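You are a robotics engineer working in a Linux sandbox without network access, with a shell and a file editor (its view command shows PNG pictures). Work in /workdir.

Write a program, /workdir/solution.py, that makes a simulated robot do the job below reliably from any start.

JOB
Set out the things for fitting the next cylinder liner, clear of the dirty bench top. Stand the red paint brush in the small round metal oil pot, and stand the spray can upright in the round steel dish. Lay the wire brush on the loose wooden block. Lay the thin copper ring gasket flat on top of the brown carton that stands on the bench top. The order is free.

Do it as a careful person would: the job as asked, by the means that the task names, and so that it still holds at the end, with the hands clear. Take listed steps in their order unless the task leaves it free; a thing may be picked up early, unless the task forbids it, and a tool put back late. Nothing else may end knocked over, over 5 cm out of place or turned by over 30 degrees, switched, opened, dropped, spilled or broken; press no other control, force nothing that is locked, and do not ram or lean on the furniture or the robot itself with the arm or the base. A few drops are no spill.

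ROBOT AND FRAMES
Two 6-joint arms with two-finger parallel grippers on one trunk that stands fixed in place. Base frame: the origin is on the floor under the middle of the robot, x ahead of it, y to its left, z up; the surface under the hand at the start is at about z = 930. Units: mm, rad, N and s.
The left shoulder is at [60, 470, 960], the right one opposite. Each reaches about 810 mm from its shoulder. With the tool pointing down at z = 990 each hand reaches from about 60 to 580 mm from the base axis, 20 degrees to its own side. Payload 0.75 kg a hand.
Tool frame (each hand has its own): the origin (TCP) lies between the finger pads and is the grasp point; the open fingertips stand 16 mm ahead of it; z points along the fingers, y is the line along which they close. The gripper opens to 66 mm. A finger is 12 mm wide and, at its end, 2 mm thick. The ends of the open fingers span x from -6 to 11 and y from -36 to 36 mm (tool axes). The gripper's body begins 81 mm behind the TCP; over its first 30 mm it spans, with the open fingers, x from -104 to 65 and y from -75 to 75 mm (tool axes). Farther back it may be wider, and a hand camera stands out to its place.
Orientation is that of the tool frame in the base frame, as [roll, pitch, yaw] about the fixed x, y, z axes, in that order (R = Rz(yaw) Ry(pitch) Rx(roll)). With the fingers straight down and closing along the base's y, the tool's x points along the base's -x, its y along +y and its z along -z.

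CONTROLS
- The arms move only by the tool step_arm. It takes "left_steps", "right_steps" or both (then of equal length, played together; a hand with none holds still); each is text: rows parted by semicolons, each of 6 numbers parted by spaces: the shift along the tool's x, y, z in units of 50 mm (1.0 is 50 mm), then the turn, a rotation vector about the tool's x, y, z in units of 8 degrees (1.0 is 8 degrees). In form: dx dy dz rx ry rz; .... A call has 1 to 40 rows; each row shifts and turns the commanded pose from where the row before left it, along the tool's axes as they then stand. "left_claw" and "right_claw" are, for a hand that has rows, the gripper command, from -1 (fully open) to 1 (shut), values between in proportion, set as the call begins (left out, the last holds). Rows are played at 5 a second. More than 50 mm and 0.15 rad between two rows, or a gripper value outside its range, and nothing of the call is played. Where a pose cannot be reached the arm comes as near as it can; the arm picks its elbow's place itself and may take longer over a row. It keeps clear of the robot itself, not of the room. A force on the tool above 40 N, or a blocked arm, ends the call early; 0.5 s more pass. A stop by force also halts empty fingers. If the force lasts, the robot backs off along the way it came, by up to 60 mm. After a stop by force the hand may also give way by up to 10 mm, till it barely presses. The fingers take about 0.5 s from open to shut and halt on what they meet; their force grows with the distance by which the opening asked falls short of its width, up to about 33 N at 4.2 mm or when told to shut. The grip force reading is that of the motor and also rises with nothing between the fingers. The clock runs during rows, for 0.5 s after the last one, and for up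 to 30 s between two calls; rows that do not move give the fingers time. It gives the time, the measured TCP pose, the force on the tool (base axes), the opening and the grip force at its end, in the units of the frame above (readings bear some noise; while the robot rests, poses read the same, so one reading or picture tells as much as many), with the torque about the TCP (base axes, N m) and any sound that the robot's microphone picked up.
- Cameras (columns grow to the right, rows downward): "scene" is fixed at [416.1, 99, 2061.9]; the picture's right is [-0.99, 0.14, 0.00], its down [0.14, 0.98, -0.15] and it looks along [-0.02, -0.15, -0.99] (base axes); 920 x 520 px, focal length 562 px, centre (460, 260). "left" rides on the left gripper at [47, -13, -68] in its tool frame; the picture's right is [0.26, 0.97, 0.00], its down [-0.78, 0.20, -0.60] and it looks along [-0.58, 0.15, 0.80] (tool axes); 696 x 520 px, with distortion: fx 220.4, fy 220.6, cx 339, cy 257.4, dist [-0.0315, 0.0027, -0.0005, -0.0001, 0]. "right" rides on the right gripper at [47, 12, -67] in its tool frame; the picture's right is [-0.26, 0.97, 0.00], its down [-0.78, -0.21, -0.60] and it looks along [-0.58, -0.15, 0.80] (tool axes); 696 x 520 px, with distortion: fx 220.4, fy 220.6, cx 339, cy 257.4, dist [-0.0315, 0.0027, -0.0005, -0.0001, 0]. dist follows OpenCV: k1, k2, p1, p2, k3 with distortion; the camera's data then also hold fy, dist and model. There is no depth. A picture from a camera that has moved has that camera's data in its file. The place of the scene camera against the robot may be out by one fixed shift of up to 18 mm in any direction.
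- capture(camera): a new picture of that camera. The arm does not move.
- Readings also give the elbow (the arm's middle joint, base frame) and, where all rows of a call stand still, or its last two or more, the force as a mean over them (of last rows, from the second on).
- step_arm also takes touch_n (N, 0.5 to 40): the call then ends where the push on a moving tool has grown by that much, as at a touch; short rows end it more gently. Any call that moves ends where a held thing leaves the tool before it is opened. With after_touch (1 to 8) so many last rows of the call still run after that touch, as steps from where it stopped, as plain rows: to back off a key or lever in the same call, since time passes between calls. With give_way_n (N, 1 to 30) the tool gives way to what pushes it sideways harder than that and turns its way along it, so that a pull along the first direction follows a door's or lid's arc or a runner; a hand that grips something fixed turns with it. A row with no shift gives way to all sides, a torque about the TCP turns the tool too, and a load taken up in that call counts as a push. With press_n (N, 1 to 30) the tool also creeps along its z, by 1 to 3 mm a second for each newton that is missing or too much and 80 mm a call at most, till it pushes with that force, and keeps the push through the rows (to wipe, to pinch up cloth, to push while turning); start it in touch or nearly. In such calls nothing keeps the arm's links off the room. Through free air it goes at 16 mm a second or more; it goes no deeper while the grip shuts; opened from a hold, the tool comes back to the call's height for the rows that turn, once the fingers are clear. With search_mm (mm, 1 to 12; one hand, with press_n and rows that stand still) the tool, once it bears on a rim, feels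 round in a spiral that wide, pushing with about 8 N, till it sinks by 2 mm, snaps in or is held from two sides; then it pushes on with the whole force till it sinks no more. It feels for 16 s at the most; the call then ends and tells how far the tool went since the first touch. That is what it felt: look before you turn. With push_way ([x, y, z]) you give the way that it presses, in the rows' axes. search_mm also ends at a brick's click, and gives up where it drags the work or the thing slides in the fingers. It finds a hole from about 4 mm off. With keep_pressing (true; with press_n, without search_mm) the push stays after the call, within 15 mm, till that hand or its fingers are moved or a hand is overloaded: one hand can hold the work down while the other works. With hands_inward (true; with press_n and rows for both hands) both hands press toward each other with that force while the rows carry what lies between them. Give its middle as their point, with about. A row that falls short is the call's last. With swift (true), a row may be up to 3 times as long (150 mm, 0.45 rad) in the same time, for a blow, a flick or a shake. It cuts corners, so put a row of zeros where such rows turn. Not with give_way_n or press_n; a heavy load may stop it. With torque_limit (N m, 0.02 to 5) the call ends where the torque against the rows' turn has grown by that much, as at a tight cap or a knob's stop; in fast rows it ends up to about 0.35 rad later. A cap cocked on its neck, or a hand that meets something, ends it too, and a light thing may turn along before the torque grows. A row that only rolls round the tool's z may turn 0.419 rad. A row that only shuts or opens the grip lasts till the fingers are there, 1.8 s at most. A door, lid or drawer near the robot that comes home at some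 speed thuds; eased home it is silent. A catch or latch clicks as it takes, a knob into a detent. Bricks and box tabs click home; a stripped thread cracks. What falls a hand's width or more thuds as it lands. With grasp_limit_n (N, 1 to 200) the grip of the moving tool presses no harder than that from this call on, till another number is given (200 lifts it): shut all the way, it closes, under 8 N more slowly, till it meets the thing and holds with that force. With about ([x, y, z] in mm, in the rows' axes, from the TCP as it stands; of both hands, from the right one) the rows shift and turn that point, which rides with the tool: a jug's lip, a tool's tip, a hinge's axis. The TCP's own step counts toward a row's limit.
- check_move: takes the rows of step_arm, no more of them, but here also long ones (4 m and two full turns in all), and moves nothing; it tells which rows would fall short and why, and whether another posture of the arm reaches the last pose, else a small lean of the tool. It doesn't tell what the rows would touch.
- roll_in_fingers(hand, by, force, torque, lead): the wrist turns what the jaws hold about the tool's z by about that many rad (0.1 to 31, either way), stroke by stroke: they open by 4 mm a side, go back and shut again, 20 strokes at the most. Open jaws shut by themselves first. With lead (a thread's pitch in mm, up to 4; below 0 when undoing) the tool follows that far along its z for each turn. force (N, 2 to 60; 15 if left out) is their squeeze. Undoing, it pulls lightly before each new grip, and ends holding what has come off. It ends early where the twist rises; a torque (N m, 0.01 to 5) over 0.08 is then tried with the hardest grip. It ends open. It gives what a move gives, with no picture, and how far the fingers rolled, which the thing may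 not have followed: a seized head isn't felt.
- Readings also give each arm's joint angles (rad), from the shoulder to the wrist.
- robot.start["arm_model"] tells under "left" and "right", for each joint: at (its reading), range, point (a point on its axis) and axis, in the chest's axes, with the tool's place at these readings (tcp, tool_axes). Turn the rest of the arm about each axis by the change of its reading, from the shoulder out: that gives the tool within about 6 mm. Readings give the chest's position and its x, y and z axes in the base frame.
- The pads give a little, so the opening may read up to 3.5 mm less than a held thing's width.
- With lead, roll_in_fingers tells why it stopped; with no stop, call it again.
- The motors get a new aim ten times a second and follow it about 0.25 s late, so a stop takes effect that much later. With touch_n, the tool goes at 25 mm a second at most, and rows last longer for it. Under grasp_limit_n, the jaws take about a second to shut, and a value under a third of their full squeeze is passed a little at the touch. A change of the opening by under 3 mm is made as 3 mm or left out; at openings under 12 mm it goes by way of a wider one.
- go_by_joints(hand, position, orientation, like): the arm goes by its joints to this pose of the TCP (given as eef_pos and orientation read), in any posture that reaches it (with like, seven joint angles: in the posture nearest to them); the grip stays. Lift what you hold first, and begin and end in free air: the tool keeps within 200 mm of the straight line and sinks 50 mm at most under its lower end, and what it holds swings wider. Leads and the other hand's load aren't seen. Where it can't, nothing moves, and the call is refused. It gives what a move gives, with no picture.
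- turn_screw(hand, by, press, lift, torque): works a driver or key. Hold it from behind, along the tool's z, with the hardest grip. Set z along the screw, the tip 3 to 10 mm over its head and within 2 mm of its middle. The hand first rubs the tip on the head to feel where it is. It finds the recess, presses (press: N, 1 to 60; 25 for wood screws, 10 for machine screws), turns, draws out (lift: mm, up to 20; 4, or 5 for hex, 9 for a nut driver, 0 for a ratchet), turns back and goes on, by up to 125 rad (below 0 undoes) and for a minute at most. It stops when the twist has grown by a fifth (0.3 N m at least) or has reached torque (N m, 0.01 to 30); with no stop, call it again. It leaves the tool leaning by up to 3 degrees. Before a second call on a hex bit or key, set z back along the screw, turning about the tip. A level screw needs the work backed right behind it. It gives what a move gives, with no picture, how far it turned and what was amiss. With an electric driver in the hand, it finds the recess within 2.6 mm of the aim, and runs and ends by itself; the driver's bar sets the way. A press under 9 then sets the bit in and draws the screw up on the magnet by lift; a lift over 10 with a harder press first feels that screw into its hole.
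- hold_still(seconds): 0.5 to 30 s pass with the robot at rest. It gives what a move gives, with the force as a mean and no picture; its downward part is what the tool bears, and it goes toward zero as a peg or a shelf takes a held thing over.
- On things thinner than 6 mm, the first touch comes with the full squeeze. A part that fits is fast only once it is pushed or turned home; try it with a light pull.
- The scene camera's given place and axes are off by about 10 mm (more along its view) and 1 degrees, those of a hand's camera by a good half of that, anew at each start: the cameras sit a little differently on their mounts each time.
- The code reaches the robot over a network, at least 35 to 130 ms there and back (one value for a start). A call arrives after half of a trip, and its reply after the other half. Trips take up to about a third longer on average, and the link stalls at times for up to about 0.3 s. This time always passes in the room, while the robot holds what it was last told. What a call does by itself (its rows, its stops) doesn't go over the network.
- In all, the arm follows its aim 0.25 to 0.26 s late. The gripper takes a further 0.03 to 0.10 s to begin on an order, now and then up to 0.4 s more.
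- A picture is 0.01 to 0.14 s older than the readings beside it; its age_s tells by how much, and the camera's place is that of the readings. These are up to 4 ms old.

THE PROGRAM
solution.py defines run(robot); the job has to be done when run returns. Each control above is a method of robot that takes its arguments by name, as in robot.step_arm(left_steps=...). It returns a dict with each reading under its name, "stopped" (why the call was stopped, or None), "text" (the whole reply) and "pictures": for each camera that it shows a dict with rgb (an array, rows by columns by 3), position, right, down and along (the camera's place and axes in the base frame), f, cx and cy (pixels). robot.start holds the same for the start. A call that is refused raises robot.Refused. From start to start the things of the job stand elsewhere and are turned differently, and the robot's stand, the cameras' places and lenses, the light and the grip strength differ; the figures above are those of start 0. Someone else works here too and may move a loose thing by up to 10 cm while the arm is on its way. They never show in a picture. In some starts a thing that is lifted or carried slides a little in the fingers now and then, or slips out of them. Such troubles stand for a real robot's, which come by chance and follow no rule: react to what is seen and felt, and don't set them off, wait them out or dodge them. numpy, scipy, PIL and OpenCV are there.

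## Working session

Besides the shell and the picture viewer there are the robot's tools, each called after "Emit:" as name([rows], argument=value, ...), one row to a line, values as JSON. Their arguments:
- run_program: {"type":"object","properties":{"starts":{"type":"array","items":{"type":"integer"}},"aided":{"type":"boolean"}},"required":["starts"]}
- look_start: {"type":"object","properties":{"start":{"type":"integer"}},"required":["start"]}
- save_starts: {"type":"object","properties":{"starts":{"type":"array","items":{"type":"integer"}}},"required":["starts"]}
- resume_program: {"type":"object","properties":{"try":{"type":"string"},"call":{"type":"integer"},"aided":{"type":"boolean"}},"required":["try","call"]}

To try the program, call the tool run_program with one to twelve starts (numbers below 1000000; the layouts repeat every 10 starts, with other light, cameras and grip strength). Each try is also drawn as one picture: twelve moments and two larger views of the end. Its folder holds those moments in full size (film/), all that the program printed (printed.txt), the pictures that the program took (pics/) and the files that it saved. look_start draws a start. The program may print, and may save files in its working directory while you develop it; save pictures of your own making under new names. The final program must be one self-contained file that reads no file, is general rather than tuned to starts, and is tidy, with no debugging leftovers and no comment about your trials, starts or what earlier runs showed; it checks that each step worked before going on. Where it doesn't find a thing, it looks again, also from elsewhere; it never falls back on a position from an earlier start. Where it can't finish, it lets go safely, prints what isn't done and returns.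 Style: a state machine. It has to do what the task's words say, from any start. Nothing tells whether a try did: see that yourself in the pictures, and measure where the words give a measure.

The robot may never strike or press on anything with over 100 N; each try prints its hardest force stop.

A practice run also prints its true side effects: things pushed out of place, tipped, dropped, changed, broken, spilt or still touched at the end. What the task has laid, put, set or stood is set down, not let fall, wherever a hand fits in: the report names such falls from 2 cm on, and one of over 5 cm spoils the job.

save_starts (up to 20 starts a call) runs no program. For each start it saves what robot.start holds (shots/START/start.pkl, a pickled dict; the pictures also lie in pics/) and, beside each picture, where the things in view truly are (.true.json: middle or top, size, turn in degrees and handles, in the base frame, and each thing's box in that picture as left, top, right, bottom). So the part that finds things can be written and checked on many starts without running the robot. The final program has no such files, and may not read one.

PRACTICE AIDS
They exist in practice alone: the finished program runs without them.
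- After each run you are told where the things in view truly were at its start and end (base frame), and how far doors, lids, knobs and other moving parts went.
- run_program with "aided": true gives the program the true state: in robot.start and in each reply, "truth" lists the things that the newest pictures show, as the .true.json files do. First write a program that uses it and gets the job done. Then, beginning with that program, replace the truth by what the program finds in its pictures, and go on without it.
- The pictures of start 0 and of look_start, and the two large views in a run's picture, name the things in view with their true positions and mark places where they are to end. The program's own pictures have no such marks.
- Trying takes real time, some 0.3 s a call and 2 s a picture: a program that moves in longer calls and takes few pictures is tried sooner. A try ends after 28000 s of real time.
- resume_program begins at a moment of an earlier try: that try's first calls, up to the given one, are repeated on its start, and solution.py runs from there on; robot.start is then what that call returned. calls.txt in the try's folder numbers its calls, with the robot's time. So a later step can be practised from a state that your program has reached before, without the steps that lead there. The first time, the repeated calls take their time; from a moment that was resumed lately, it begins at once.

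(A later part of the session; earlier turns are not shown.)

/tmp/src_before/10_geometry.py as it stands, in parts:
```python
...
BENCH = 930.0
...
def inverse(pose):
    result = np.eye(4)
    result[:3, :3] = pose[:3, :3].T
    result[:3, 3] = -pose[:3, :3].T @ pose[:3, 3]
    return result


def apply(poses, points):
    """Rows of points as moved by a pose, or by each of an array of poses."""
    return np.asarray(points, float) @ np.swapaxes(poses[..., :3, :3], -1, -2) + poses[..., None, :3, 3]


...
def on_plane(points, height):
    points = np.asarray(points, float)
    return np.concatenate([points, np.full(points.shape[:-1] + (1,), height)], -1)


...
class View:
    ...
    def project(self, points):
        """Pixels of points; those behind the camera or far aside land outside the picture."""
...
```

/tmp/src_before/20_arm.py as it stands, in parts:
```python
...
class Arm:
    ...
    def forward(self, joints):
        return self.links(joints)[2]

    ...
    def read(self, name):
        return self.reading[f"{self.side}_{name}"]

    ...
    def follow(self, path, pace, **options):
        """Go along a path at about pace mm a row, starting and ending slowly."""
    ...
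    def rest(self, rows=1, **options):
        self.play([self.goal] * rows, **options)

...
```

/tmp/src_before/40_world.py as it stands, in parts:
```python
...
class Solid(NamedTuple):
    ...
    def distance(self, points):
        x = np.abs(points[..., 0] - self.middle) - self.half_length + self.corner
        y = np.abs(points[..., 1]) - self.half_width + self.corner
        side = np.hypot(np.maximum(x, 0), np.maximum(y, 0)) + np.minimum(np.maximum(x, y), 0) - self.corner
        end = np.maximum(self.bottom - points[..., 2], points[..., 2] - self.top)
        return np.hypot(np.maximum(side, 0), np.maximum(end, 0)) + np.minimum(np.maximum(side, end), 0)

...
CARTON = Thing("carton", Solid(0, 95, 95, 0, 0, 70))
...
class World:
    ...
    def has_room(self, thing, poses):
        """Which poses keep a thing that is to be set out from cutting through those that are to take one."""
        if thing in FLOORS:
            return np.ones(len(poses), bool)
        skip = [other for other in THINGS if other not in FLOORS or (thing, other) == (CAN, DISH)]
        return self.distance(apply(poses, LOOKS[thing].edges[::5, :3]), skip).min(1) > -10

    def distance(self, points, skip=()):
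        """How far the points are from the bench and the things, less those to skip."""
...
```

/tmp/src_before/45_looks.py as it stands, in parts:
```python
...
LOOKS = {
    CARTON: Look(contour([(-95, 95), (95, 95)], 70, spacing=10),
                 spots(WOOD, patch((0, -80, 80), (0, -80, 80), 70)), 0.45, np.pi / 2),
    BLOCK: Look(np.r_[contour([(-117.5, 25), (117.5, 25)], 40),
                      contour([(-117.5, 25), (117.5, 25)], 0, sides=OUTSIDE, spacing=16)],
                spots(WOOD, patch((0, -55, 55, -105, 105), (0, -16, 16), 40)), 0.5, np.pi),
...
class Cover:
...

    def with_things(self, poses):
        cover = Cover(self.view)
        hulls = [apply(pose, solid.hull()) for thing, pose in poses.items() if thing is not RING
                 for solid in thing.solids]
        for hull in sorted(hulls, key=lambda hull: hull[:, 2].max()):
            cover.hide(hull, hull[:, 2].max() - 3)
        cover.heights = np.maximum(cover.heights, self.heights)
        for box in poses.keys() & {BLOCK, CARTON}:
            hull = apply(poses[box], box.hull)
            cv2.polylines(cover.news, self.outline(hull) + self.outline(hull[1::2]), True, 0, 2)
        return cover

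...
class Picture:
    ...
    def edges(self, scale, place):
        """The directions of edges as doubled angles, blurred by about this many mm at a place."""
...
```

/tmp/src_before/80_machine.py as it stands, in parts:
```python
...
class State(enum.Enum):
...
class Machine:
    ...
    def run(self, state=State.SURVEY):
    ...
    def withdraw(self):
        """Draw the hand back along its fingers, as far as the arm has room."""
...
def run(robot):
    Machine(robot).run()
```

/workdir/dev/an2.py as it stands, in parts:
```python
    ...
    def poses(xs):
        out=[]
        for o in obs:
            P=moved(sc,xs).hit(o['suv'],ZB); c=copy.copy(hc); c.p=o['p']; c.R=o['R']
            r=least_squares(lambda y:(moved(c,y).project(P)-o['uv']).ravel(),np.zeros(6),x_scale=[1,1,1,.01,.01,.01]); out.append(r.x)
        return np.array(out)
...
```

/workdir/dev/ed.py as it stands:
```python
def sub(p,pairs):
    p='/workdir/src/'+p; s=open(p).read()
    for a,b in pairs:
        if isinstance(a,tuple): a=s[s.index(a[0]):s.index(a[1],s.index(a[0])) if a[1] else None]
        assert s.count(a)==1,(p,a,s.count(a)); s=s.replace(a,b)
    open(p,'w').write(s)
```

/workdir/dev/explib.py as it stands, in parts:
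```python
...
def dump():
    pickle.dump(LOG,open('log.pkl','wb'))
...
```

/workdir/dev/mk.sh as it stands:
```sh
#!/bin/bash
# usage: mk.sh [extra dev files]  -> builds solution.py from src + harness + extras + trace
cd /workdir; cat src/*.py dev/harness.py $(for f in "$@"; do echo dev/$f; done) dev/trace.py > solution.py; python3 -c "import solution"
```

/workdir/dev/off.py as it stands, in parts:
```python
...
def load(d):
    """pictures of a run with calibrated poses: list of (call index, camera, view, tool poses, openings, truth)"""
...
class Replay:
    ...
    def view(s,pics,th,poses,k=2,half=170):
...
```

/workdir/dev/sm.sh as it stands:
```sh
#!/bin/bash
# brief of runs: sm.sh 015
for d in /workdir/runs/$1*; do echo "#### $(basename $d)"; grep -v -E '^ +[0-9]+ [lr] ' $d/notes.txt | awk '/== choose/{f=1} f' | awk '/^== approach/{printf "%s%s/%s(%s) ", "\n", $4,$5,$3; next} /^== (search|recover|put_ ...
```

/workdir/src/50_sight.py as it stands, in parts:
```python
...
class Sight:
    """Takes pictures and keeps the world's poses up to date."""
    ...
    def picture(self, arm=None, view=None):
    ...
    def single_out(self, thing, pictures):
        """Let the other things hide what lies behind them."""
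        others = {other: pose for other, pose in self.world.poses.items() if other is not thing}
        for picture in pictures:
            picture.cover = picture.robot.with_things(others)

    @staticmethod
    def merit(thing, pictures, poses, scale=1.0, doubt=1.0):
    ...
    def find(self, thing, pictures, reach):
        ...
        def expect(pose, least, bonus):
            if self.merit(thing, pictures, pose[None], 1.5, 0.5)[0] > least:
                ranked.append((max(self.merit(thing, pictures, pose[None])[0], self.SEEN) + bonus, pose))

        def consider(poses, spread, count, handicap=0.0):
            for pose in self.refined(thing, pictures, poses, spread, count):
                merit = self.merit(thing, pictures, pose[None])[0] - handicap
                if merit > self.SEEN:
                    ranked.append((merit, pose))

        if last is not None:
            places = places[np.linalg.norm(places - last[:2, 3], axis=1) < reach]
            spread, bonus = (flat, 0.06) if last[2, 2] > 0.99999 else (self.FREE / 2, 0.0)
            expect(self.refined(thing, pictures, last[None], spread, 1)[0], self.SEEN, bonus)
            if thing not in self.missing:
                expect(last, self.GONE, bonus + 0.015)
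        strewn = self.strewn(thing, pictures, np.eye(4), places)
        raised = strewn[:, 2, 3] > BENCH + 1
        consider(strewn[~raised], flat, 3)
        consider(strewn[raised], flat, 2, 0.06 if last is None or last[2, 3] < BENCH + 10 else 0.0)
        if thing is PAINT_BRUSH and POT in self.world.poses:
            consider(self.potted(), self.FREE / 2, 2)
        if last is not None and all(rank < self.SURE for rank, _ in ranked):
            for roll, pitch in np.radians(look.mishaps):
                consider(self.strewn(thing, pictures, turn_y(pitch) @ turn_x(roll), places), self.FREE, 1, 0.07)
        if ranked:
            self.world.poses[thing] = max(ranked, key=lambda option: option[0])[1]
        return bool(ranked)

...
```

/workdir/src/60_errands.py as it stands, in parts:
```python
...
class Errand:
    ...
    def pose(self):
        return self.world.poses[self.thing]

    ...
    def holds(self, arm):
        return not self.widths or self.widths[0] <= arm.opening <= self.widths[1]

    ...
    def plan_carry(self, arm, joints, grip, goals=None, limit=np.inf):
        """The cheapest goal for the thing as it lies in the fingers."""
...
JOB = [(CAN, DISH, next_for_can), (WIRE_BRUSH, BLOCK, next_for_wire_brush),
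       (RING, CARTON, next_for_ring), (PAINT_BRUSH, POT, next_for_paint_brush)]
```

```bash
cd /workdir && dev/sm.sh 025; cat runs/025_start44/printed.txt; grep -v -E '^ +[0-9]+ [lr] ' runs/025_start44/notes.txt | head -60 | cut -c1-170
```

```text
#### 025_start44

LayWireBrush/left(141) 
      find m 0.29 moved 18 wire brush [451, 576, 949] yaw -117 tilt 81  ERR [-11, 3, 5] true yaw -118.0 tilt 83 z [927.0, 962.0]
LayWireBrush/left(153) 
      find m 0.48 moved 56 carton [592, 145, 965] yaw 0 tilt 0  ERR [-3, 4, 0] true yaw -89.0 tilt 0 z [930.0, 1000.0]
DrawRingOut/left(177) 
LayRing/left(193) 
CentreRing/left(222) 
      find m 0.54 moved 14 copper ring [586, 137, 1001] yaw 21 tilt 0  ERR [-4, 4, 0] true yaw -69.0 tilt 0 z [1000.0, 1002.0]
StandPaintBrush/left(237) 
      find m 0.22 moved 23 paint brush [504, 3, 1024] yaw 52 tilt 90  ERR [-1, 11, 2] true yaw -29.0 tilt 94 z [934.0, 1110.0]
cpu 65.469053542
== survey 139 LayWireBrush left
    find m 0.08 moved 32 wire brush [462, 575, 950] yaw -117 tilt 0  ERR [0, 2, 6] true yaw -118.0 tilt 83 z [927.0, 962.0]
== choose 141 NoneType left
    plan cost 15.3 cpu 3.2
== approach 141 LayWireBrush left
    find m 0.09 moved 3 wire brush [460, 574, 950] yaw -116 tilt 0  ERR [-2, 1, 6] true yaw -118.0 tilt 83 z [927.0, 962.0]
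== grasp 144 LayWireBrush left
    find m 0.29 moved 18 wire brush [451, 576, 949] yaw -117 tilt 81  ERR [-11, 3, 5] true yaw -118.0 tilt 83 z [927.0, 962.0]
    find m 0.29 moved 0 wire brush [451, 576, 949] yaw -117 tilt 81  ERR [-11, 3, 5] true yaw -118.0 tilt 83 z [927.0, 962.0]
== survey 151 LayWireBrush left
    find m 0.16 moved 4 wire brush [454, 578, 948] yaw -117 tilt 81  ERR [-8, 5, 4] true yaw -118.0 tilt 83 z [927.0, 962.0]
== choose 153 NoneType left
    plan cost 25.2 cpu 2.9
== approach 153 LayWireBrush left
    find m 0.31 moved 3 wire brush [452, 577, 947] yaw -117 tilt 83  ERR [-10, 4, 3] true yaw -118.0 tilt 83 z [927.0, 962.0]
== grasp 156 LayWireBrush left
    find m 0.20 moved 0 wire brush [452, 577, 947] yaw -117 tilt 83  ERR [-10, 4, 3] true yaw -118.0 tilt 83 z [927.0, 962.0]
== carry 161 LayWireBrush left
    find m 0.27 moved 0 wooden block [496, 273, 950] yaw 179 tilt 0  ERR [-4, 3, 0] true yaw 0.0 tilt 0 z [930.0, 970.0]
    in_hand expected wire brush [482, 280, 1031] yaw 0 tilt 90  ERR [-3, 1, 3] true yaw -1.0 tilt 92 z [1012.0, 1044.0]
    in_hand seen     wire brush [483, 280, 1025] yaw 0 tilt 89  ERR [-2, 1, -3] true yaw -1.0 tilt 92 z [1012.0, 1044.0]
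    find m 0.09 moved 0 wooden block [496, 273, 950] yaw 179 tilt 0  ERR [-4, 3, 0] true yaw 0.0 tilt 0 z [930.0, 970.0]
    plan cost 26.8 cpu 2.7
== set_down 169 LayWireBrush left
    in_hand expected wire brush [481, 282, 996] yaw 0 tilt 89  ERR [-2, 1, -3] true yaw -1.0 tilt 93 z [982.0, 1015.0]
    in_hand seen     wire brush [481, 282, 996] yaw 0 tilt 89  ERR [-2, 1, -3] true yaw -1.0 tilt 93 z [982.0, 1015.0]
== release 173 LayWireBrush left
== survey 175 LayWireBrush left
    find m 0.48 moved 56 carton [592, 145, 965] yaw 0 tilt 0  ERR [-3, 4, 0] true yaw -89.0 tilt 0 z [930.0, 1000.0]
    find m 0.11 moved 10 wire brush [478, 278, 989] yaw -2 tilt 87  ERR [-6, 1, 5] true yaw -1.0 tilt 83 z [967.0, 1002.0]
== choose 177 NoneType left
    plan cost 0.1 cpu 0.4
== approach 177 DrawRingOut left
    find m 0.66 moved 2 copper ring [327, 152, 931] yaw 0 tilt 0  ERR [-3, 2, 0] true yaw -90.0 tilt 0 z [930.0, 932.0]
== grasp 180 DrawRingOut left
    find m 0.58 moved 0 copper ring [327, 152, 931] yaw 0 tilt 0  ERR [-3, 2, 0] true yaw -90.0 tilt 0 z [930.0, 932.0]
== carry 187 DrawRingOut left
    plan cost 0.1 cpu 0.0
== set_down 188 DrawRingOut left
== release 189 DrawRingOut left
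== survey 191 DrawRingOut left
    find m 0.09 moved 0 wooden block [496, 273, 950] yaw 179 tilt 0  ERR [-4, 3, 0] true yaw 0.0 tilt 0 z [930.0, 970.0]
    find m 0.34 moved 3 copper ring [268, 154, 931] yaw 0 tilt 0  ERR [-4, 2, 0] true yaw -89.0 tilt 0 z [930.0, 932.0]
== choose 193 NoneType left
    plan cost 11.1 cpu 1.1
== approach 193 LayRing left
    find m 0.42 moved 0 copper ring [268, 154, 931] yaw 0 tilt 0  ERR [-4, 2, 0] true yaw -89.0 tilt 0 z [930.0, 932.0]
== grasp 197 LayRing left
    find m 0.40 moved 1 copper ring [268, 154, 931] yaw 0 tilt 0  ERR [-4, 2, 0] true yaw -89.0 tilt 0 z [930.0, 932.0]
== carry 203 LayRing left
    find m 0.45 moved 0 carton [592, 145, 965] yaw 0 tilt 0  ERR [-3, 4, 0] true yaw -89.0 tilt 0 z [930.0, 1000.0]
    in_hand expected copper ring [571, 138, 1032] yaw 21 tilt 4  ERR [-6, 4, 3] true yaw -69.0 tilt 5 z [1019.0, 1039.0]
    in_hand seen     copper ring [574, 137, 1028] yaw 20 tilt 5  ERR [-3, 3, -1] true yaw -69.0 tilt 5 z [1019.0, 1039.0]
    find m 0.53 moved 0 carton [592, 145, 965] yaw 0 tilt 0  ERR [-3, 4, 0] true yaw -89.0 tilt 0 z [930.0, 1000.0]
    plan cost 10.8 cpu 2.6
== set_down 211 LayRing left
    in_hand expected copper ring [573, 138, 1014] yaw 21 tilt 5  ERR [-3, 3, 0] true yaw -69.0 tilt 5 z [1005.0, 1024.0]
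    in_hand seen     copper ring [573, 138, 1015] yaw 21 tilt 4  ERR [-3, 3, 1] true yaw -69.0 tilt 5 z [1005.0, 1024.0]
== release 217 LayRing left
== survey 219 LayRing left
```

View /workdir/runs/025_start44/film.png

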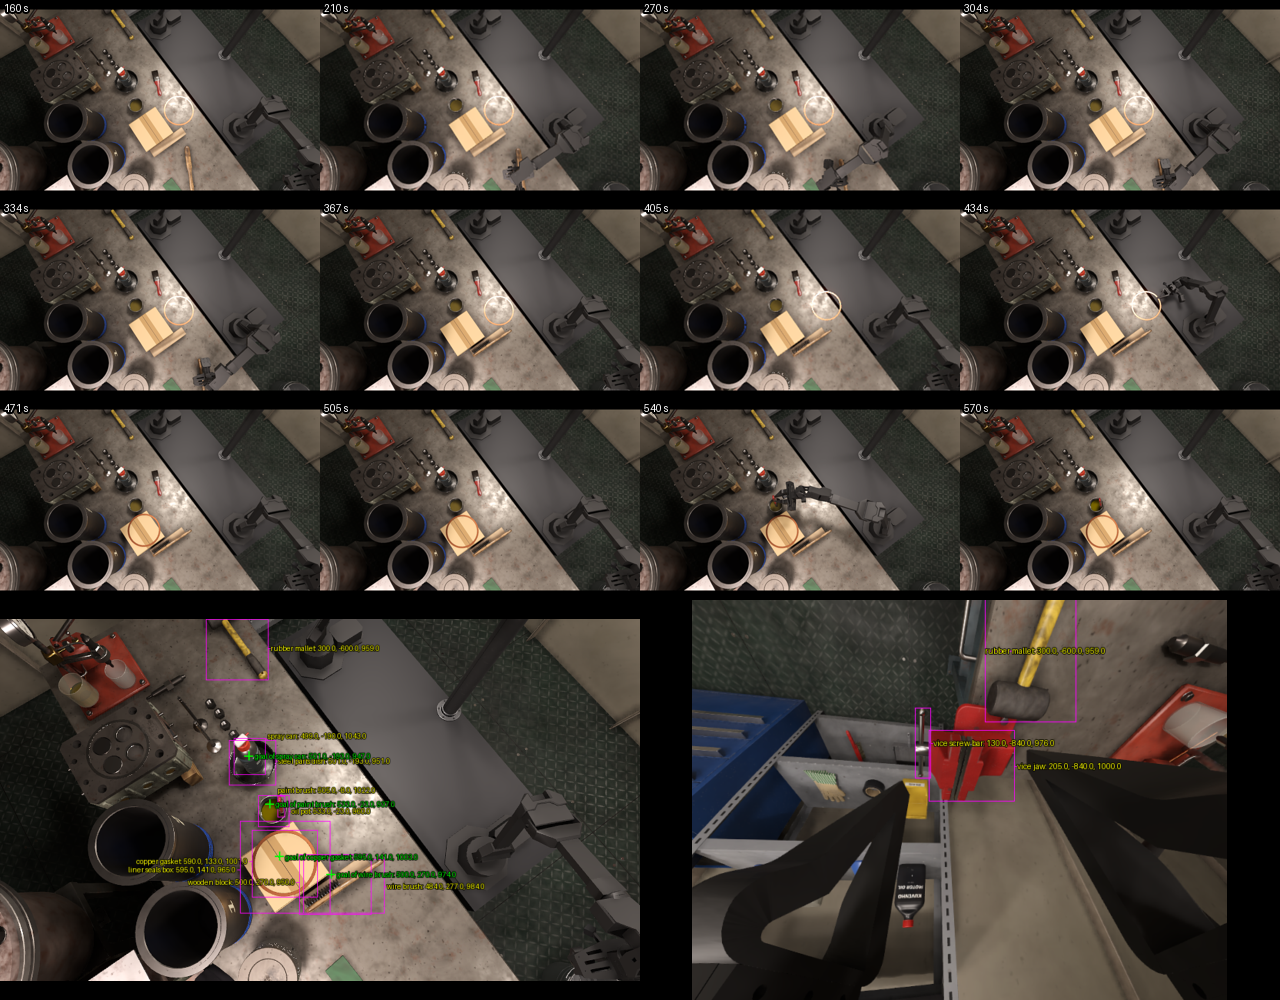

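```bash
cd /workdir && cat > dev/x6.py <<'E'

def until(m,state,stop):
    while state is not stop: state=getattr(m,state.name.lower())()
def experiment(m):
    cfg=_json.load(open('/workdir/dev/resume.json'))
    JOB[:]=JOB[2:3]
    until(m,State.APPROACH,State.CARRY); arm=m.arm
    plan=m.errand.plan_carry(arm,arm.goal,m.grip)
    mids=(arm.forward(plan.path)@m.grip)[:,:3,3].copy(); mids[:,2]=BENCH+10
    d=CARTON.solids[0].distance(apply(inverse(m.world.poses[CARTON]),mids))
    k=np.flatnonzero(d<cfg['out'])[0]
    arm.follow(plan.path[:k+1],m.SLOW)
    m.grip=None; arm.rest(3,opening=60); m.withdraw()
    m.run(State.SURVEY)
E
for r in 018_start31 018_start41 018_start46 018_start47 017_start32 017_start35; do echo $r $(grep -m1 '== approach .* LayRing' runs/$r/notes.txt); done; echo '{"run":"025_start44","call":193,"out":30}' > dev/resume.json; dev/mk.sh x6.py
```

```text
018_start31 == approach 129 LayRing left
018_start41 == approach 145 LayRing left
018_start46 == approach 128 LayRing left
018_start47 == approach 110 LayRing left
017_start32 == approach 125 LayRing left
017_start35 == approach 115 LayRing right
```

Emit:
resume_program(try="025_start44", call=193, aided=true)

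```text
start 44: the program ran to its end; ended at 588 s after 77 calls; force stops 0; side effects: none; picture: runs/026_start44/film.png
truly, at the start (base frame, mm): paint brush middle [340.0, -78.0, 937.0], turned -112.0 degrees; oil pot middle [536.0, -24.0, 960.0], turned -42.0 degrees; spray can middle [353.0, -342.0, 1029.0], turned -146.0 degrees; steel parts dish middle [501.0, -193.0, 951.0], turned -95.0 degrees; wire brush middle [488.0, 468.0, 950.0], turned -119.0 degrees; wooden block middle [500.0, 270.0, 950.0], turned 0.0 degrees; copper gasket middle [330.0, 150.0, 931.0], turned -90.0 degrees; liner seals box middle [540.0, 150.0, 965.0], turned -90.0 degrees; spray button middle [352.0, -342.0, 1138.0], slid to -0.0 (shut 0.0, open 4.0); head nut middle [506.0, -464.0, 940.0], turned -39.0 degrees; head nut middle [500.0, -416.0, 940.0], turned -56.0 degrees; rubber mallet middle [300.0, -600.0, 959.0], turned -90.0 degrees; head nut middle [506.0, -368.0, 940.0], turned -73.0 degrees; exhaust valve middle [575.0, -420.0, 1024.0], turned -90.0 degrees; head nut middle [500.0, -320.0, 940.0], turned -90.0 degrees; inlet valve middle [575.0, -330.0, 1024.0], turned -90.0 degrees
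truly, at the end (base frame, mm): paint brush middle [340.0, -78.0, 937.0], turned -112.0 degrees; oil pot middle [536.0, -24.0, 960.0], turned -42.0 degrees; spray can middle [499.0, -190.0, 1043.0], turned -128.0 degrees; steel parts dish middle [501.0, -193.0, 951.0], turned -95.0 degrees; wire brush middle [484.0, 277.0, 984.0], turned -1.0 degrees; wooden block middle [500.0, 270.0, 950.0], turned 0.0 degrees; copper gasket middle [592.0, 139.0, 1001.0], turned -82.0 degrees; liner seals box middle [596.0, 141.0, 965.0], turned -89.0 degrees; vice jaw middle [205.0, -840.0, 1000.0], slid to 0.0 (shut 0.0, open 80.0); vice screw bar middle [130.0, -840.0, 976.0], turned to 0.0 degrees (shut 0.0, open 200.0); rubber mallet middle [300.0, -600.0, 959.0], turned -90.0 degrees
truly, parts that move: spray button slides from 0 (shut) to 4 (open) mm: -0 at the start, -0 to -0 on the way, -0 at the end; vice jaw slides from 0 (shut) to 80 (open) mm: 0 at the start, 0 to 0 on the way, 0 at the end; vice screw bar turns from 0 (shut) to 200 (open) degrees: 0 at the start, 0 to 0 on the way, 0 at the end; spanner drawer slides from 0 (shut) to 340 (open) mm: 0 at the start, 0 to 0 on the way, 0 at the end
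```

```bash
cd /workdir && cat runs/026_start44/printed.txt; grep -v -E '^ +[0-9]+ [lr] ' runs/026_start44/notes.txt | grep -v 'wooden' | head -50 | cut -c1-170
```

```text
== approach 193 LayRing left
    find m 0.44 moved 0 copper ring [268, 154, 931] yaw 0 tilt 0  ERR [-4, 2, 0] true yaw -89.0 tilt 0 z [930.0, 932.0]
== grasp 197 LayRing left
    find m 0.40 moved 0 copper ring [268, 154, 931] yaw 0 tilt 0  ERR [-4, 2, 0] true yaw -89.0 tilt 0 z [930.0, 932.0]
== survey 207 LayRing left
    find m 0.10 moved 0 wire brush [478, 278, 989] yaw -2 tilt 87  ERR [-6, 1, 5] true yaw -1.0 tilt 83 z [967.0, 1002.0]
    find m 0.41 moved 117 copper ring [385, 152, 931] yaw 0 tilt 0  ERR [-4, 2, 0] true yaw -79.0 tilt 0 z [930.0, 932.0]
== choose 210 NoneType left
    plan cost 0.1 cpu 0.3
== approach 210 DrawRingOut left
    find m 0.71 moved 1 copper ring [386, 152, 931] yaw 0 tilt 0  ERR [-3, 2, 0] true yaw -79.0 tilt 0 z [930.0, 932.0]
== grasp 213 DrawRingOut left
    find m 0.67 moved 1 copper ring [385, 152, 931] yaw 0 tilt 0  ERR [-4, 2, 0] true yaw -79.0 tilt 0 z [930.0, 932.0]
== carry 221 DrawRingOut left
    plan cost 0.1 cpu 0.0
== set_down 222 DrawRingOut left
== release 223 DrawRingOut left
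== survey 225 DrawRingOut left
    find m 0.20 moved 265 wire brush [201, 221, 949] yaw -89 tilt 97  ERR [-283, -56, -35] true yaw -1.0 tilt 83 z [967.0, 1002.0]
    find m 0.18 moved 5 copper ring [269, 149, 931] yaw 0 tilt 0  ERR [-4, 1, 0] true yaw -83.0 tilt 0 z [930.0, 932.0]
== choose 227 NoneType left
    plan cost 60.7 cpu 0.5
== approach 227 LayRing left
    find m 0.18 moved 0 copper ring [269, 149, 931] yaw 0 tilt 0  ERR [-4, 1, 0] true yaw -83.0 tilt 0 z [930.0, 932.0]
== grasp 231 LayRing left
    find m 0.18 moved 0 copper ring [269, 149, 931] yaw 0 tilt 0  ERR [-4, 1, 0] true yaw -83.0 tilt 0 z [930.0, 932.0]
== carry 237 LayRing left
    find m 0.48 moved 0 carton [592, 145, 965] yaw 0 tilt 0  ERR [-4, 4, 0] true yaw -89.0 tilt 0 z [930.0, 1000.0]
    in_hand expected copper ring [575, 145, 1050] yaw 1 tilt 4  ERR [-9, 4, 5] true yaw -81.0 tilt 6 z [1032.0, 1058.0]
    in_hand seen     copper ring [581, 144, 1045] yaw 0 tilt 6  ERR [-3, 3, 0] true yaw -81.0 tilt 6 z [1032.0, 1058.0]
    find m 0.43 moved 0 carton [592, 145, 965] yaw 0 tilt 0  ERR [-4, 4, 0] true yaw -89.0 tilt 0 z [930.0, 1000.0]
    plan cost 39.0 cpu 2.5
== set_down 245 LayRing left
    in_hand expected copper ring [582, 144, 1010] yaw 0 tilt 6  ERR [-3, 3, -1] true yaw -82.0 tilt 6 z [998.0, 1023.0]
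    in_hand seen     copper ring [581, 145, 1012] yaw 1 tilt 5  ERR [-4, 4, 1] true yaw -82.0 tilt 6 z [998.0, 1023.0]
== release 250 LayRing left
== survey 252 LayRing left
    find m 0.28 moved 5 wire brush [200, 223, 948] yaw -89 tilt 100  ERR [-284, -54, -36] true yaw -1.0 tilt 83 z [967.0, 1002.0]
== choose 254 NoneType left
    plan cost 0.6 cpu 0.1
== approach 254 CentreRing left
    find m 0.64 moved 1 copper ring [581, 143, 1001] yaw 1 tilt 0  ERR [-3, 3, 0] true yaw -81.0 tilt 0 z [1000.0, 1002.0]
== grasp 257 CentreRing left
    find m 0.60 moved 0 copper ring [581, 143, 1001] yaw 1 tilt 0  ERR [-3, 3, 0] true yaw -81.0 tilt 0 z [1000.0, 1002.0]
== carry 262 CentreRing left
    find m 0.33 moved 0 carton [592, 145, 965] yaw 0 tilt 0  ERR [-4, 4, 0] true yaw -89.0 tilt 0 z [930.0, 1000.0]
    plan cost 0.1 cpu 0.8
== set_down 265 CentreRing left
== release 266 CentreRing left
== survey 268 CentreRing left
```

```bash
cd /workdir && cat > dev/join.py <<'E'
# join.py out part:call part:call ... last  -> a whole log for a resumed run
import pickle,os,shutil,glob,sys
out,*parts=sys.argv[1:]; L=[]
for p in parts:
    name,_,call=p.partition(':'); d=glob.glob('/workdir/runs/'+name+'*')[0]; A=pickle.load(open(d+'/log.pkl','rb'))
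    L=(L+A[1:]) if L else A
    if call: L=L[:int(call)+1]
os.makedirs('/workdir/runs/'+out,exist_ok=True); pickle.dump(L,open('/workdir/runs/'+out+'/log.pkl','wb')); shutil.copy(d+'/cal.pkl','/workdir/runs/'+out+'/cal.pkl')
E
python3 dev/join.py 926_start44 924_start44:139 025_start44:193 026_start44; python3 dev/r1.py 926/44:226:wire 2>&1 | cut -c1-200
```

```text
926/44 227
  0.11 1  [479, 276, 989] yaw -1 tilt 87 ERR [-5, -1, 5] 
  -0.14 63  [216, 87, 950] yaw 93 tilt 0 ERR [-268, -190, -34] 
  -0.04 63  [212, 222, 950] yaw -90 tilt 0 ERR [-272, -55, -34] 
  -0.14 63  [214, 72, 950] yaw 95 tilt 0 ERR [-270, -205, -34] 
  -0.01 1427  [481, 297, 990] yaw 177 tilt 0 ERR [-3, 20, 6] 
  0.07 1427  [477, 297, 990] yaw 0 tilt 0 ERR [-7, 20, 6] 
True wire brush [479, 276, 989] yaw -1 tilt 87 ERR [-5, -1, 5] true yaw -1.0 tilt 83
found 0.11 [([0.28, 0.82], [1.2])]
true -0.10 [([0.09, 0.74], [0.91])]
```

View /workdir/dev/h.png

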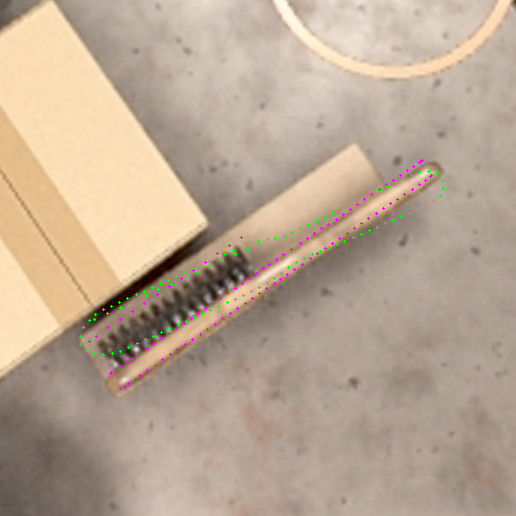

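```bash
cd /workdir && python3 - <<'E'
exec(open('/workdir/dev/ed.py').read())
sub('45_looks.py',[("""    def with_things(self, poses):
""","""    def discount(self, line):
        \"\"\"Edges along this line of points are no news.\"\"\"
        pixels = self.view.project(line)
        cv2.polylines(self.news, [pixels[self.view.holds(pixels, -100)].round().astype(np.int32)], False, 0, 4)

    def with_things(self, poses):
""")])
sub('50_sight.py',[("""            picture.cover = picture.robot.with_things(others)
""","""            picture.cover = picture.robot.with_things(others)
            picture.cover.discount(on_plane([(self.world.edge, y) for y in range(-800, 800, 10)], BENCH))
"""),
("""                if merit > self.SEEN:
""","""                if merit > self.SEEN and pose[0, 3] > self.world.edge:
""")])
E
cat > dev/r3.py <<'E'
# replay a find with mishaps forced, without the last pose's own candidates
exec(open('/workdir/dev/off.py').read())
Sight.SURE=9
exec(open('/workdir/dev/r1.py').read().split('\n',1)[1])
E
python3 dev/r3.py 926/44:226:wire 926/44:253:wire 2>&1 | cut -c1-200
```

```text
926/44 227
  0.11 1  [479, 276, 989] yaw -1 tilt 87 ERR [-5, -1, 5] 
  -0.15 63  [219, 93, 950] yaw 92 tilt 0 ERR [-265, -184, -34] 
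  -0.18 63  [218, 222, 950] yaw -92 tilt 0 ERR [-266, -55, -34] 
  -0.18 63  [220, 64, 950] yaw 91 tilt 0 ERR [-264, -213, -34] 
  -0.01 1427  [481, 297, 990] yaw 177 tilt 0 ERR [-3, 20, 6] 
  0.07 1427  [477, 297, 990] yaw 0 tilt 0 ERR [-7, 20, 6] 
  0.09 382  [497, 275, 995] yaw -179 tilt 87 ERR [13, -2, 11] 
  0.04 229  [457, 276, 994] yaw 177 tilt 87 ERR [-27, -1, 10] 
  0.06 757  [480, 275, 997] yaw 179 tilt 87 ERR [-4, -2, 13] 
  -0.07 412  [206, 219, 954] yaw -89 tilt 80 ERR [-278, -58, -30] 
  -0.02 195  [446, 296, 995] yaw -178 tilt 91 ERR [-38, 19, 11] 
  0.11 720  [457, 276, 994] yaw -2 tilt 88 ERR [-27, -1, 10] 
  0.00 1079  [535, 250, 982] yaw 158 tilt 165 ERR [51, -27, -2] 
  0.03 411  [478, 296, 1008] yaw 0 tilt 153 ERR [-6, 19, 24] 
  -0.02 702  [479, 294, 1008] yaw -177 tilt 151 ERR [-5, 17, 24] 
  -0.03 1490  [484, 296, 991] yaw 177 tilt 3 ERR [0, 19, 7] 
  -0.01 293  [459, 295, 996] yaw 176 tilt 20 ERR [-25, 18, 12] 
  -0.14 134  [221, 100, 957] yaw 88 tilt 14 ERR [-263, -177, -27] 
True wire brush [479, 276, 989] yaw -1 tilt 87 ERR [-5, -1, 5] true yaw -1.0 tilt 83
found 0.11 [([0.28, 0.82], [1.2])]
true -0.10 [([0.09, 0.74], [0.91])]
926/44 254
  -0.02 1  [200, 228, 950] yaw -89 tilt 105 ERR [-284, -49, -34] 
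  0.06 29  [494, 166, 950] yaw -88 tilt 0 ERR [10, -111, -34] 
  -0.04 29  [476, 301, 950] yaw 179 tilt 0 ERR [-8, 24, -34] 
  0.02 29  [494, 166, 950] yaw 90 tilt 0 ERR [10, -111, -34] 
  -0.00 1423  [476, 291, 990] yaw -178 tilt 0 ERR [-8, 14, 6] 
  0.06 1423  [476, 297, 990] yaw 0 tilt 0 ERR [-8, 20, 6] 
  -0.03 1  [494, 99, 985] yaw 87 tilt 81 ERR [10, -178, 1] 
  0.03 176  [457, 276, 992] yaw 177 tilt 87 ERR [-27, -1, 8] 
  -0.05 667  [474, 284, 988] yaw -178 tilt 80 ERR [-10, 7, 4] 
  -0.03 99  [447, 296, 995] yaw -178 tilt 88 ERR [-37, 19, 11] 
  0.09 636  [455, 279, 988] yaw -3 tilt 86 ERR [-29, 2, 4] 
  0.08 296  [494, 167, 950] yaw -89 tilt 179 ERR [10, -110, -34] 
  0.02 206  [479, 297, 1007] yaw 1 tilt 153 ERR [-5, 20, 23] 
  -0.05 641  [483, 294, 997] yaw -179 tilt 158 ERR [-1, 17, 13] 
  -0.01 1452  [479, 296, 996] yaw 177 tilt 3 ERR [-5, 19, 12] 
  0.00 56  [461, 296, 1000] yaw 176 tilt 22 ERR [-23, 19, 16] 
  -0.03 36  [546, 248, 970] yaw 172 tilt 21 ERR [62, -29, -14] 
True wire brush [476, 297, 990] yaw 0 tilt 0 ERR [-8, 20, 6] true yaw -1.0 tilt 83
found 0.06 [([0.21, 0.78], [1.2])]
true -0.10 [([0.09, 0.74], [0.9])]
```

```bash
cd /workdir && sed -i "s/    m.grip=None; arm.rest(3,opening=60); m.withdraw()/    G=arm.forward(arm.goal); m.move(m.SLOW,shift(z=-24)@G); m.grip=None; arm.rest(3,opening=60); m.withdraw()/" dev/x6.py && echo '{"run":"018_start41","call":145,"out":12}' > dev/resume.json; dev/mk.sh x6.py
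```

```text
(no output)
```

Emit:
resume_program(try="018_start41", call=145, aided=true)

```text
start 41: the program ran to its end; ended at 530 s after 107 calls; force stops 0; side effects: none; picture: runs/027_start41/film.png
truly, at the start (base frame, mm): paint brush middle [429.0, -106.0, 937.0], turned 161.0 degrees; oil pot middle [619.0, -125.0, 960.0], turned 107.0 degrees; spray can middle [371.0, -293.0, 1029.0], turned -1.0 degrees; steel parts dish middle [617.0, -276.0, 951.0], turned -6.0 degrees; wire brush middle [593.0, 390.0, 950.0], turned 110.0 degrees; wooden block middle [600.0, 170.0, 950.0], turned 0.0 degrees; copper gasket middle [430.0, 50.0, 931.0], turned -90.0 degrees; liner seals box middle [640.0, 50.0, 965.0], turned -90.0 degrees; spray button middle [372.0, -294.0, 1138.0], slid to -0.0 (shut 0.0, open 4.0)
truly, at the end (base frame, mm): paint brush middle [429.0, -106.0, 937.0], turned 161.0 degrees; oil pot middle [619.0, -125.0, 960.0], turned 107.0 degrees; spray can middle [617.0, -277.0, 1043.0], turned 23.0 degrees; steel parts dish middle [617.0, -276.0, 951.0], turned -6.0 degrees; wire brush middle [613.0, 178.0, 990.0], turned 179.0 degrees; wooden block middle [600.0, 170.0, 950.0], turned 0.0 degrees; copper gasket middle [633.0, 53.0, 1001.0], turned -110.0 degrees; liner seals box middle [640.0, 50.0, 965.0], turned -90.0 degrees; vice screw bar middle [230.0, -940.0, 976.0], turned to 0.0 degrees (shut 0.0, open 200.0); vice jaw middle [304.0, -940.0, 1000.0], slid to 0.0 (shut 0.0, open 80.0); rubber mallet middle [400.0, -700.0, 959.0], turned -90.0 degrees
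truly, parts that move: spray button slides from 0 (shut) to 4 (open) mm: -0 at the start, -0 to -0 on the way, -0 at the end; vice jaw slides from 0 (shut) to 80 (open) mm: 0 at the start, 0 to 0 on the way, 0 at the end; spanner drawer slides from 0 (shut) to 340 (open) mm: 0 at the start, 0 to 0 on the way, 0 at the end; gauge plunger slides from 0 (shut) to 10 (open) mm: 2 at the start, 2 to 2 on the way, 2 at the end; reel drum turns from 0 (shut) to 360 (open) degrees: -0 at the start, -0 to -0 on the way, -0 at the end; lamp switch turns from -12 (shut) to 12 (open) degrees: 12 at the start, 12 to 12 on the way, 12 at the end; vice screw bar turns from 0 (shut) to 200 (open) degrees: 0 at the start, 0 to 0 on the way, 0 at the end
Setback in GRASP: the fingers missed the copper ring
```

```bash
cd /workdir && cat runs/027_start41/printed.txt; grep -v -E '^ +[0-9]+ [lr] ' runs/027_start41/notes.txt | grep -v 'wooden' | head -50 | cut -c1-170
```

```text
Setback in GRASP: the fingers missed the copper ring
== approach 145 LayRing left
    find m 0.26 moved 0 copper ring [370, 77, 931] yaw 0 tilt 0  ERR [-4, -3, 0] true yaw -90.0 tilt 0 z [930.0, 932.0]
== grasp 149 LayRing left
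    find m 0.27 moved 0 copper ring [370, 77, 931] yaw 0 tilt 0  ERR [-4, -3, 0] true yaw -90.0 tilt 0 z [930.0, 932.0]
== survey 162 LayRing left
    find m 0.10 moved 0 steel dish [609, -281, 951] yaw 0 tilt 0  ERR [-8, -5, 0] true yaw -6.0 tilt 0 z [930.0, 972.0]
    find m 0.19 moved 134 copper ring [500, 43, 931] yaw 0 tilt 0  ERR [6, -2, -44] true yaw -96.0 tilt 27 z [925.0, 1025.0]
== choose 165 NoneType left
    plan cost 4.3 cpu 0.3
== approach 165 DrawRingOut left
    find m 0.21 moved 10 copper ring [501, 33, 931] yaw 0 tilt 0  ERR [7, -12, -44] true yaw -96.0 tilt 27 z [925.0, 1025.0]
    find m 0.22 moved 0 copper ring [501, 33, 931] yaw 0 tilt 0  ERR [7, -12, -44] true yaw -96.0 tilt 27 z [925.0, 1025.0]
== grasp 171 DrawRingOut left
    find m 0.23 moved 0 copper ring [501, 33, 931] yaw 0 tilt 0  ERR [7, -12, -44] true yaw -96.0 tilt 27 z [925.0, 1025.0]
!! SETBACK grasp the fingers missed the copper ring
== recover 179 DrawRingOut left
== survey 181 DrawRingOut left
    find m 0.10 moved 0 steel dish [609, -281, 951] yaw 0 tilt 0  ERR [-8, -5, 0] true yaw -6.0 tilt 0 z [930.0, 972.0]
    find m 0.22 moved 7 copper ring [498, 27, 931] yaw 0 tilt 0  ERR [6, -12, -43] true yaw -96.0 tilt 27 z [925.0, 1023.0]
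== choose 183 NoneType left
    plan cost 5.1 cpu 0.4
== approach 183 DrawRingOut left
    find m 0.23 moved 0 copper ring [498, 27, 931] yaw 0 tilt 0  ERR [6, -12, -43] true yaw -96.0 tilt 27 z [925.0, 1023.0]
== grasp 187 DrawRingOut left
    find m 0.23 moved 0 copper ring [498, 27, 931] yaw 0 tilt 0  ERR [6, -12, -43] true yaw -96.0 tilt 27 z [925.0, 1023.0]
== carry 196 DrawRingOut left
    plan cost 3.5 cpu 0.1
== set_down 197 DrawRingOut left
== release 198 DrawRingOut left
== survey 200 DrawRingOut left
    find m 0.22 moved 19 copper ring [355, 53, 931] yaw 0 tilt 0  ERR [-3, -3, 0] true yaw -109.0 tilt 0 z [930.0, 932.0]
== choose 202 NoneType left
    plan cost 11.6 cpu 1.5
== approach 202 LayRing left
    find m 0.22 moved 0 copper ring [355, 53, 931] yaw 0 tilt 0  ERR [-3, -3, 0] true yaw -109.0 tilt 0 z [930.0, 932.0]
== grasp 205 LayRing left
    find m 0.22 moved 0 copper ring [355, 53, 931] yaw 0 tilt 0  ERR [-3, -3, 0] true yaw -109.0 tilt 0 z [930.0, 932.0]
== carry 214 LayRing left
    find m 0.08 moved 0 carton [636, 46, 965] yaw 89 tilt 0  ERR [-4, -4, 0] true yaw -90.0 tilt 0 z [930.0, 1000.0]
    in_hand expected copper ring [620, 46, 1036] yaw 0 tilt 3  ERR [-4, -7, 2] true yaw -110.0 tilt 5 z [1022.0, 1046.0]
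    in_hand seen     copper ring [620, 48, 1033] yaw 0 tilt 5  ERR [-4, -5, -1] true yaw -110.0 tilt 5 z [1022.0, 1046.0]
    find m 0.25 moved 0 carton [636, 46, 965] yaw 89 tilt 0  ERR [-4, -4, 0] true yaw -90.0 tilt 0 z [930.0, 1000.0]
    plan cost 11.6 cpu 2.8
== set_down 222 LayRing left
    in_hand expected copper ring [621, 48, 1012] yaw 0 tilt 5  ERR [-3, -5, -1] true yaw -110.0 tilt 5 z [1000.0, 1025.0]
    in_hand seen     copper ring [621, 48, 1012] yaw 0 tilt 5  ERR [-3, -5, -1] true yaw -110.0 tilt 5 z [1000.0, 1025.0]
== release 228 LayRing left
== survey 230 LayRing left
== choose 232 NoneType left
    plan cost 15.9 cpu 0.0
```

```bash
cd /workdir && python3 - <<'E'
exec(open('/workdir/dev/ed.py').read())
sub('40_world.py',[("""        return self.distance(apply(poses, LOOKS[thing].edges[::5, :3]), skip).min(1) > -10
""","""        points = np.maximum(apply(poses, LOOKS[thing].edges[::5, :3]), [-np.inf, -np.inf, BENCH + 15])
        return self.distance(points, skip).min(1) > -10
""")])
E
python3 dev/join.py 927_start41 018_start41:145 027_start41; python3 dev/r1.py 927/41:163:ring 927/41:166:ring 927/41:182:ring 2>&1 | cut -c1-200
```

```text
927/41 165
  -0.24 1  [376, 73, 931] yaw 0 tilt 0 ERR [-118, 28, -44] 
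  -0.11 583  [614, -276, 931] yaw 0 tilt 0 ERR [120, -321, -44] 
  0.06 583  [484, 37, 931] yaw 0 tilt 0 ERR [-10, -8, -44] 
  -0.11 583  [328, -8, 931] yaw 0 tilt 0 ERR [-166, -53, -44] 
  -0.10 554  [718, 79, 1001] yaw 0 tilt 0 ERR [224, 34, 26] 
  -0.13 554  [706, 61, 1001] yaw 0 tilt 0 ERR [212, 16, 26] 
  -0.09 81  [314, 33, 958] yaw -4 tilt 16 ERR [-180, -12, -17] 
  0.56 133  [491, 41, 975] yaw 174 tilt 27 ERR [-3, -4, 0] 
  0.57 164  [491, 41, 975] yaw 173 tilt 27 ERR [-3, -4, 0] 
  0.57 142  [491, 41, 975] yaw -175 tilt 27 ERR [-3, -4, 0] 
True copper ring [491, 41, 975] yaw 173 tilt 27 ERR [-3, -4, 0] true yaw -96.0 tilt 27
found 0.57 [([0.63, 0.93], [0.49])]
true 0.19 [([0.27, 0.65], [0.15])]
927/41 168
  0.21 1  [501, 33, 931] yaw 0 tilt 0 ERR [7, -12, -44] 
  -0.19 413  [354, -56, 931] yaw 0 tilt 0 ERR [-140, -101, -44] 
  -0.13 413  [388, 158, 931] yaw 0 tilt 0 ERR [-106, 113, -44] 
  -0.21 413  [450, -4, 931] yaw 0 tilt 0 ERR [-44, -49, -44] 
  -0.13 354  [549, 69, 1001] yaw 0 tilt 0 ERR [55, 24, 26] 
  -0.10 354  [656, 77, 1001] yaw 0 tilt 0 ERR [162, 32, 26] 
True copper ring [501, 33, 931] yaw 0 tilt 0 ERR [7, -12, -44] true yaw -96.0 tilt 27
found 0.21 [([0.19, 0.39], [0.15]), ([0.08, 0.28], [0.1])]
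true 0.13 [([0.16, 0.38], [0.11]), ([0.05, 0.21], [-0.02])]
927/41 183
  0.22 1  [498, 27, 931] yaw 0 tilt 0 ERR [6, -12, -43] 
  -0.09 549  [624, -288, 931] yaw 0 tilt 0 ERR [132, -327, -43] 
  -0.12 549  [602, -282, 931] yaw 0 tilt 0 ERR [110, -321, -43] 
  0.11 549  [485, 32, 931] yaw 0 tilt 0 ERR [-7, -7, -43] 
  -0.10 550  [719, 79, 1001] yaw 0 tilt 0 ERR [227, 40, 27] 
  -0.13 550  [655, 73, 1001] yaw 0 tilt 0 ERR [163, 34, 27] 
True copper ring [498, 27, 931] yaw 0 tilt 0 ERR [6, -12, -43] true yaw -96.0 tilt 27
found 0.22 [([0.3, 0.64], [0.13])]
true 0.20 [([0.29, 0.66], [0.12])]
```

```bash
cd /workdir && python3 - <<'E'
exec(open('/workdir/dev/ed.py').read())
sub('50_sight.py',[("""                expect(last, self.GONE, bonus + 0.015)
""","""                expect(last, self.GONE, bonus + 0.015)
        disturbed = last is not None and all(rank < self.SURE for rank, _ in ranked)
"""),
("""        if last is not None and all(rank < self.SURE for rank, _ in ranked):
""","""        if disturbed:
""")])
E
(python3 dev/b8.py push 018 > /tmp/b8a.txt 2>&1 &  python3 dev/b8.py push 016 > /tmp/b8b.txt 2>&1; wait); cut -c1-170 /tmp/b8a.txt /tmp/b8b.txt
```

```text
8/31 78 approach 2  True m0.15 e15 wire brush [549, 420, 950] yaw 107 tilt 0 ERR [13, -17, 0] true yaw 108.0 tilt 0
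8/31 78 approach 2 push True m0.16 e16 wire brush [549, 420, 950] yaw 107 tilt 0 ERR [13, -17, 0] true yaw 108.0 tilt 0
8/31 92 grasp 2 push True m0.32 e12 wire brush [524, 437, 950] yaw 106 tilt 0 ERR [6, -17, 0] true yaw 108.0 tilt 0
8/34 183 survey 1 push False m-0.42 e49 oil pot [576, -6, 960] yaw 12 tilt 0 ERR [43, 12, 0] true yaw -38.0 tilt 0
8/34 183 survey 1  True m0.17 e34 paint brush [513, 19, 1019] yaw -76 tilt 106 ERR [8, 18, 27] true yaw -35.0 tilt 141
8/44 45 survey 1  True m0.14 e10 spray can [354, -329, 1030] yaw 174 tilt 0 ERR [1, 13, 0] true yaw -146.0 tilt 0
8/44 45 survey 1 push True m0.16 e10 spray can [354, -329, 1030] yaw 172 tilt 0 ERR [1, 13, 0] true yaw -146.0 tilt 0
8/44 81 approach 2 push True m0.21 e9 wire brush [486, 470, 958] yaw -116 tilt 171 ERR [-2, 2, 8] true yaw -119.0 tilt 0
8/46 200 survey 1 push True m-0.07 e23 oil pot [608, -100, 960] yaw -6 tilt 0 ERR [27, 11, 0] true yaw 107.0 tilt 0
Counter({0: 202, 1: 160})
6/21 211 survey 1 push True m-0.09 e31 oil pot [642, -118, 960] yaw 7 tilt 0 ERR [24, 7, 0] true yaw 108.0 tilt 0
6/21 211 survey 1  True m0.24 e4 paint brush [578, -121, 993] yaw -15 tilt 125 ERR [-7, -4, 1] true yaw -15.0 tilt 141
6/22 195 survey 1  True m0.21 e8 paint brush [605, -33, 1023] yaw -138 tilt 78 ERR [-1, -17, 1] true yaw -163.0 tilt 85
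6/25 45 survey 1 push False m-0.47 e63 wooden block [634, 132, 950] yaw -6 tilt 0 ERR [61, -33, 0] true yaw -180.0 tilt 0
6/25 129 carry 2 push False m-0.84 e74 carton [612, -76, 965] yaw 100 tilt 0 ERR [22, -76, 0] true yaw -90.0 tilt 0
6/25 165 approach 2  False m-0.56 e55 paint brush [385, -186, 936] yaw -8 tilt 0 ERR [20, 49, 0] true yaw -8.0 tilt 1
6/25 165 approach 2 push False m-0.83 e85 paint brush [346, -154, 936] yaw -12 tilt 0 ERR [-19, 81, 0] true yaw -8.0 tilt 1
6/25 205 survey 1  True m0.21 e15 paint brush [641, -174, 1022] yaw 150 tilt 96 ERR [-3, 9, 0] true yaw -179.0 tilt 86
6/26 45 survey 1 push True m0.25 e34 wire brush [560, 420, 974] yaw -82 tilt 82 ERR [-19, 4, 24] true yaw -77.0 tilt 0
6/27 72 approach 2  True m0.22 e8 wire brush [503, 271, 950] yaw 13 tilt 0 ERR [4, 3, 0] true yaw 14.0 tilt 0
Counter({0: 207, 1: 162})
```

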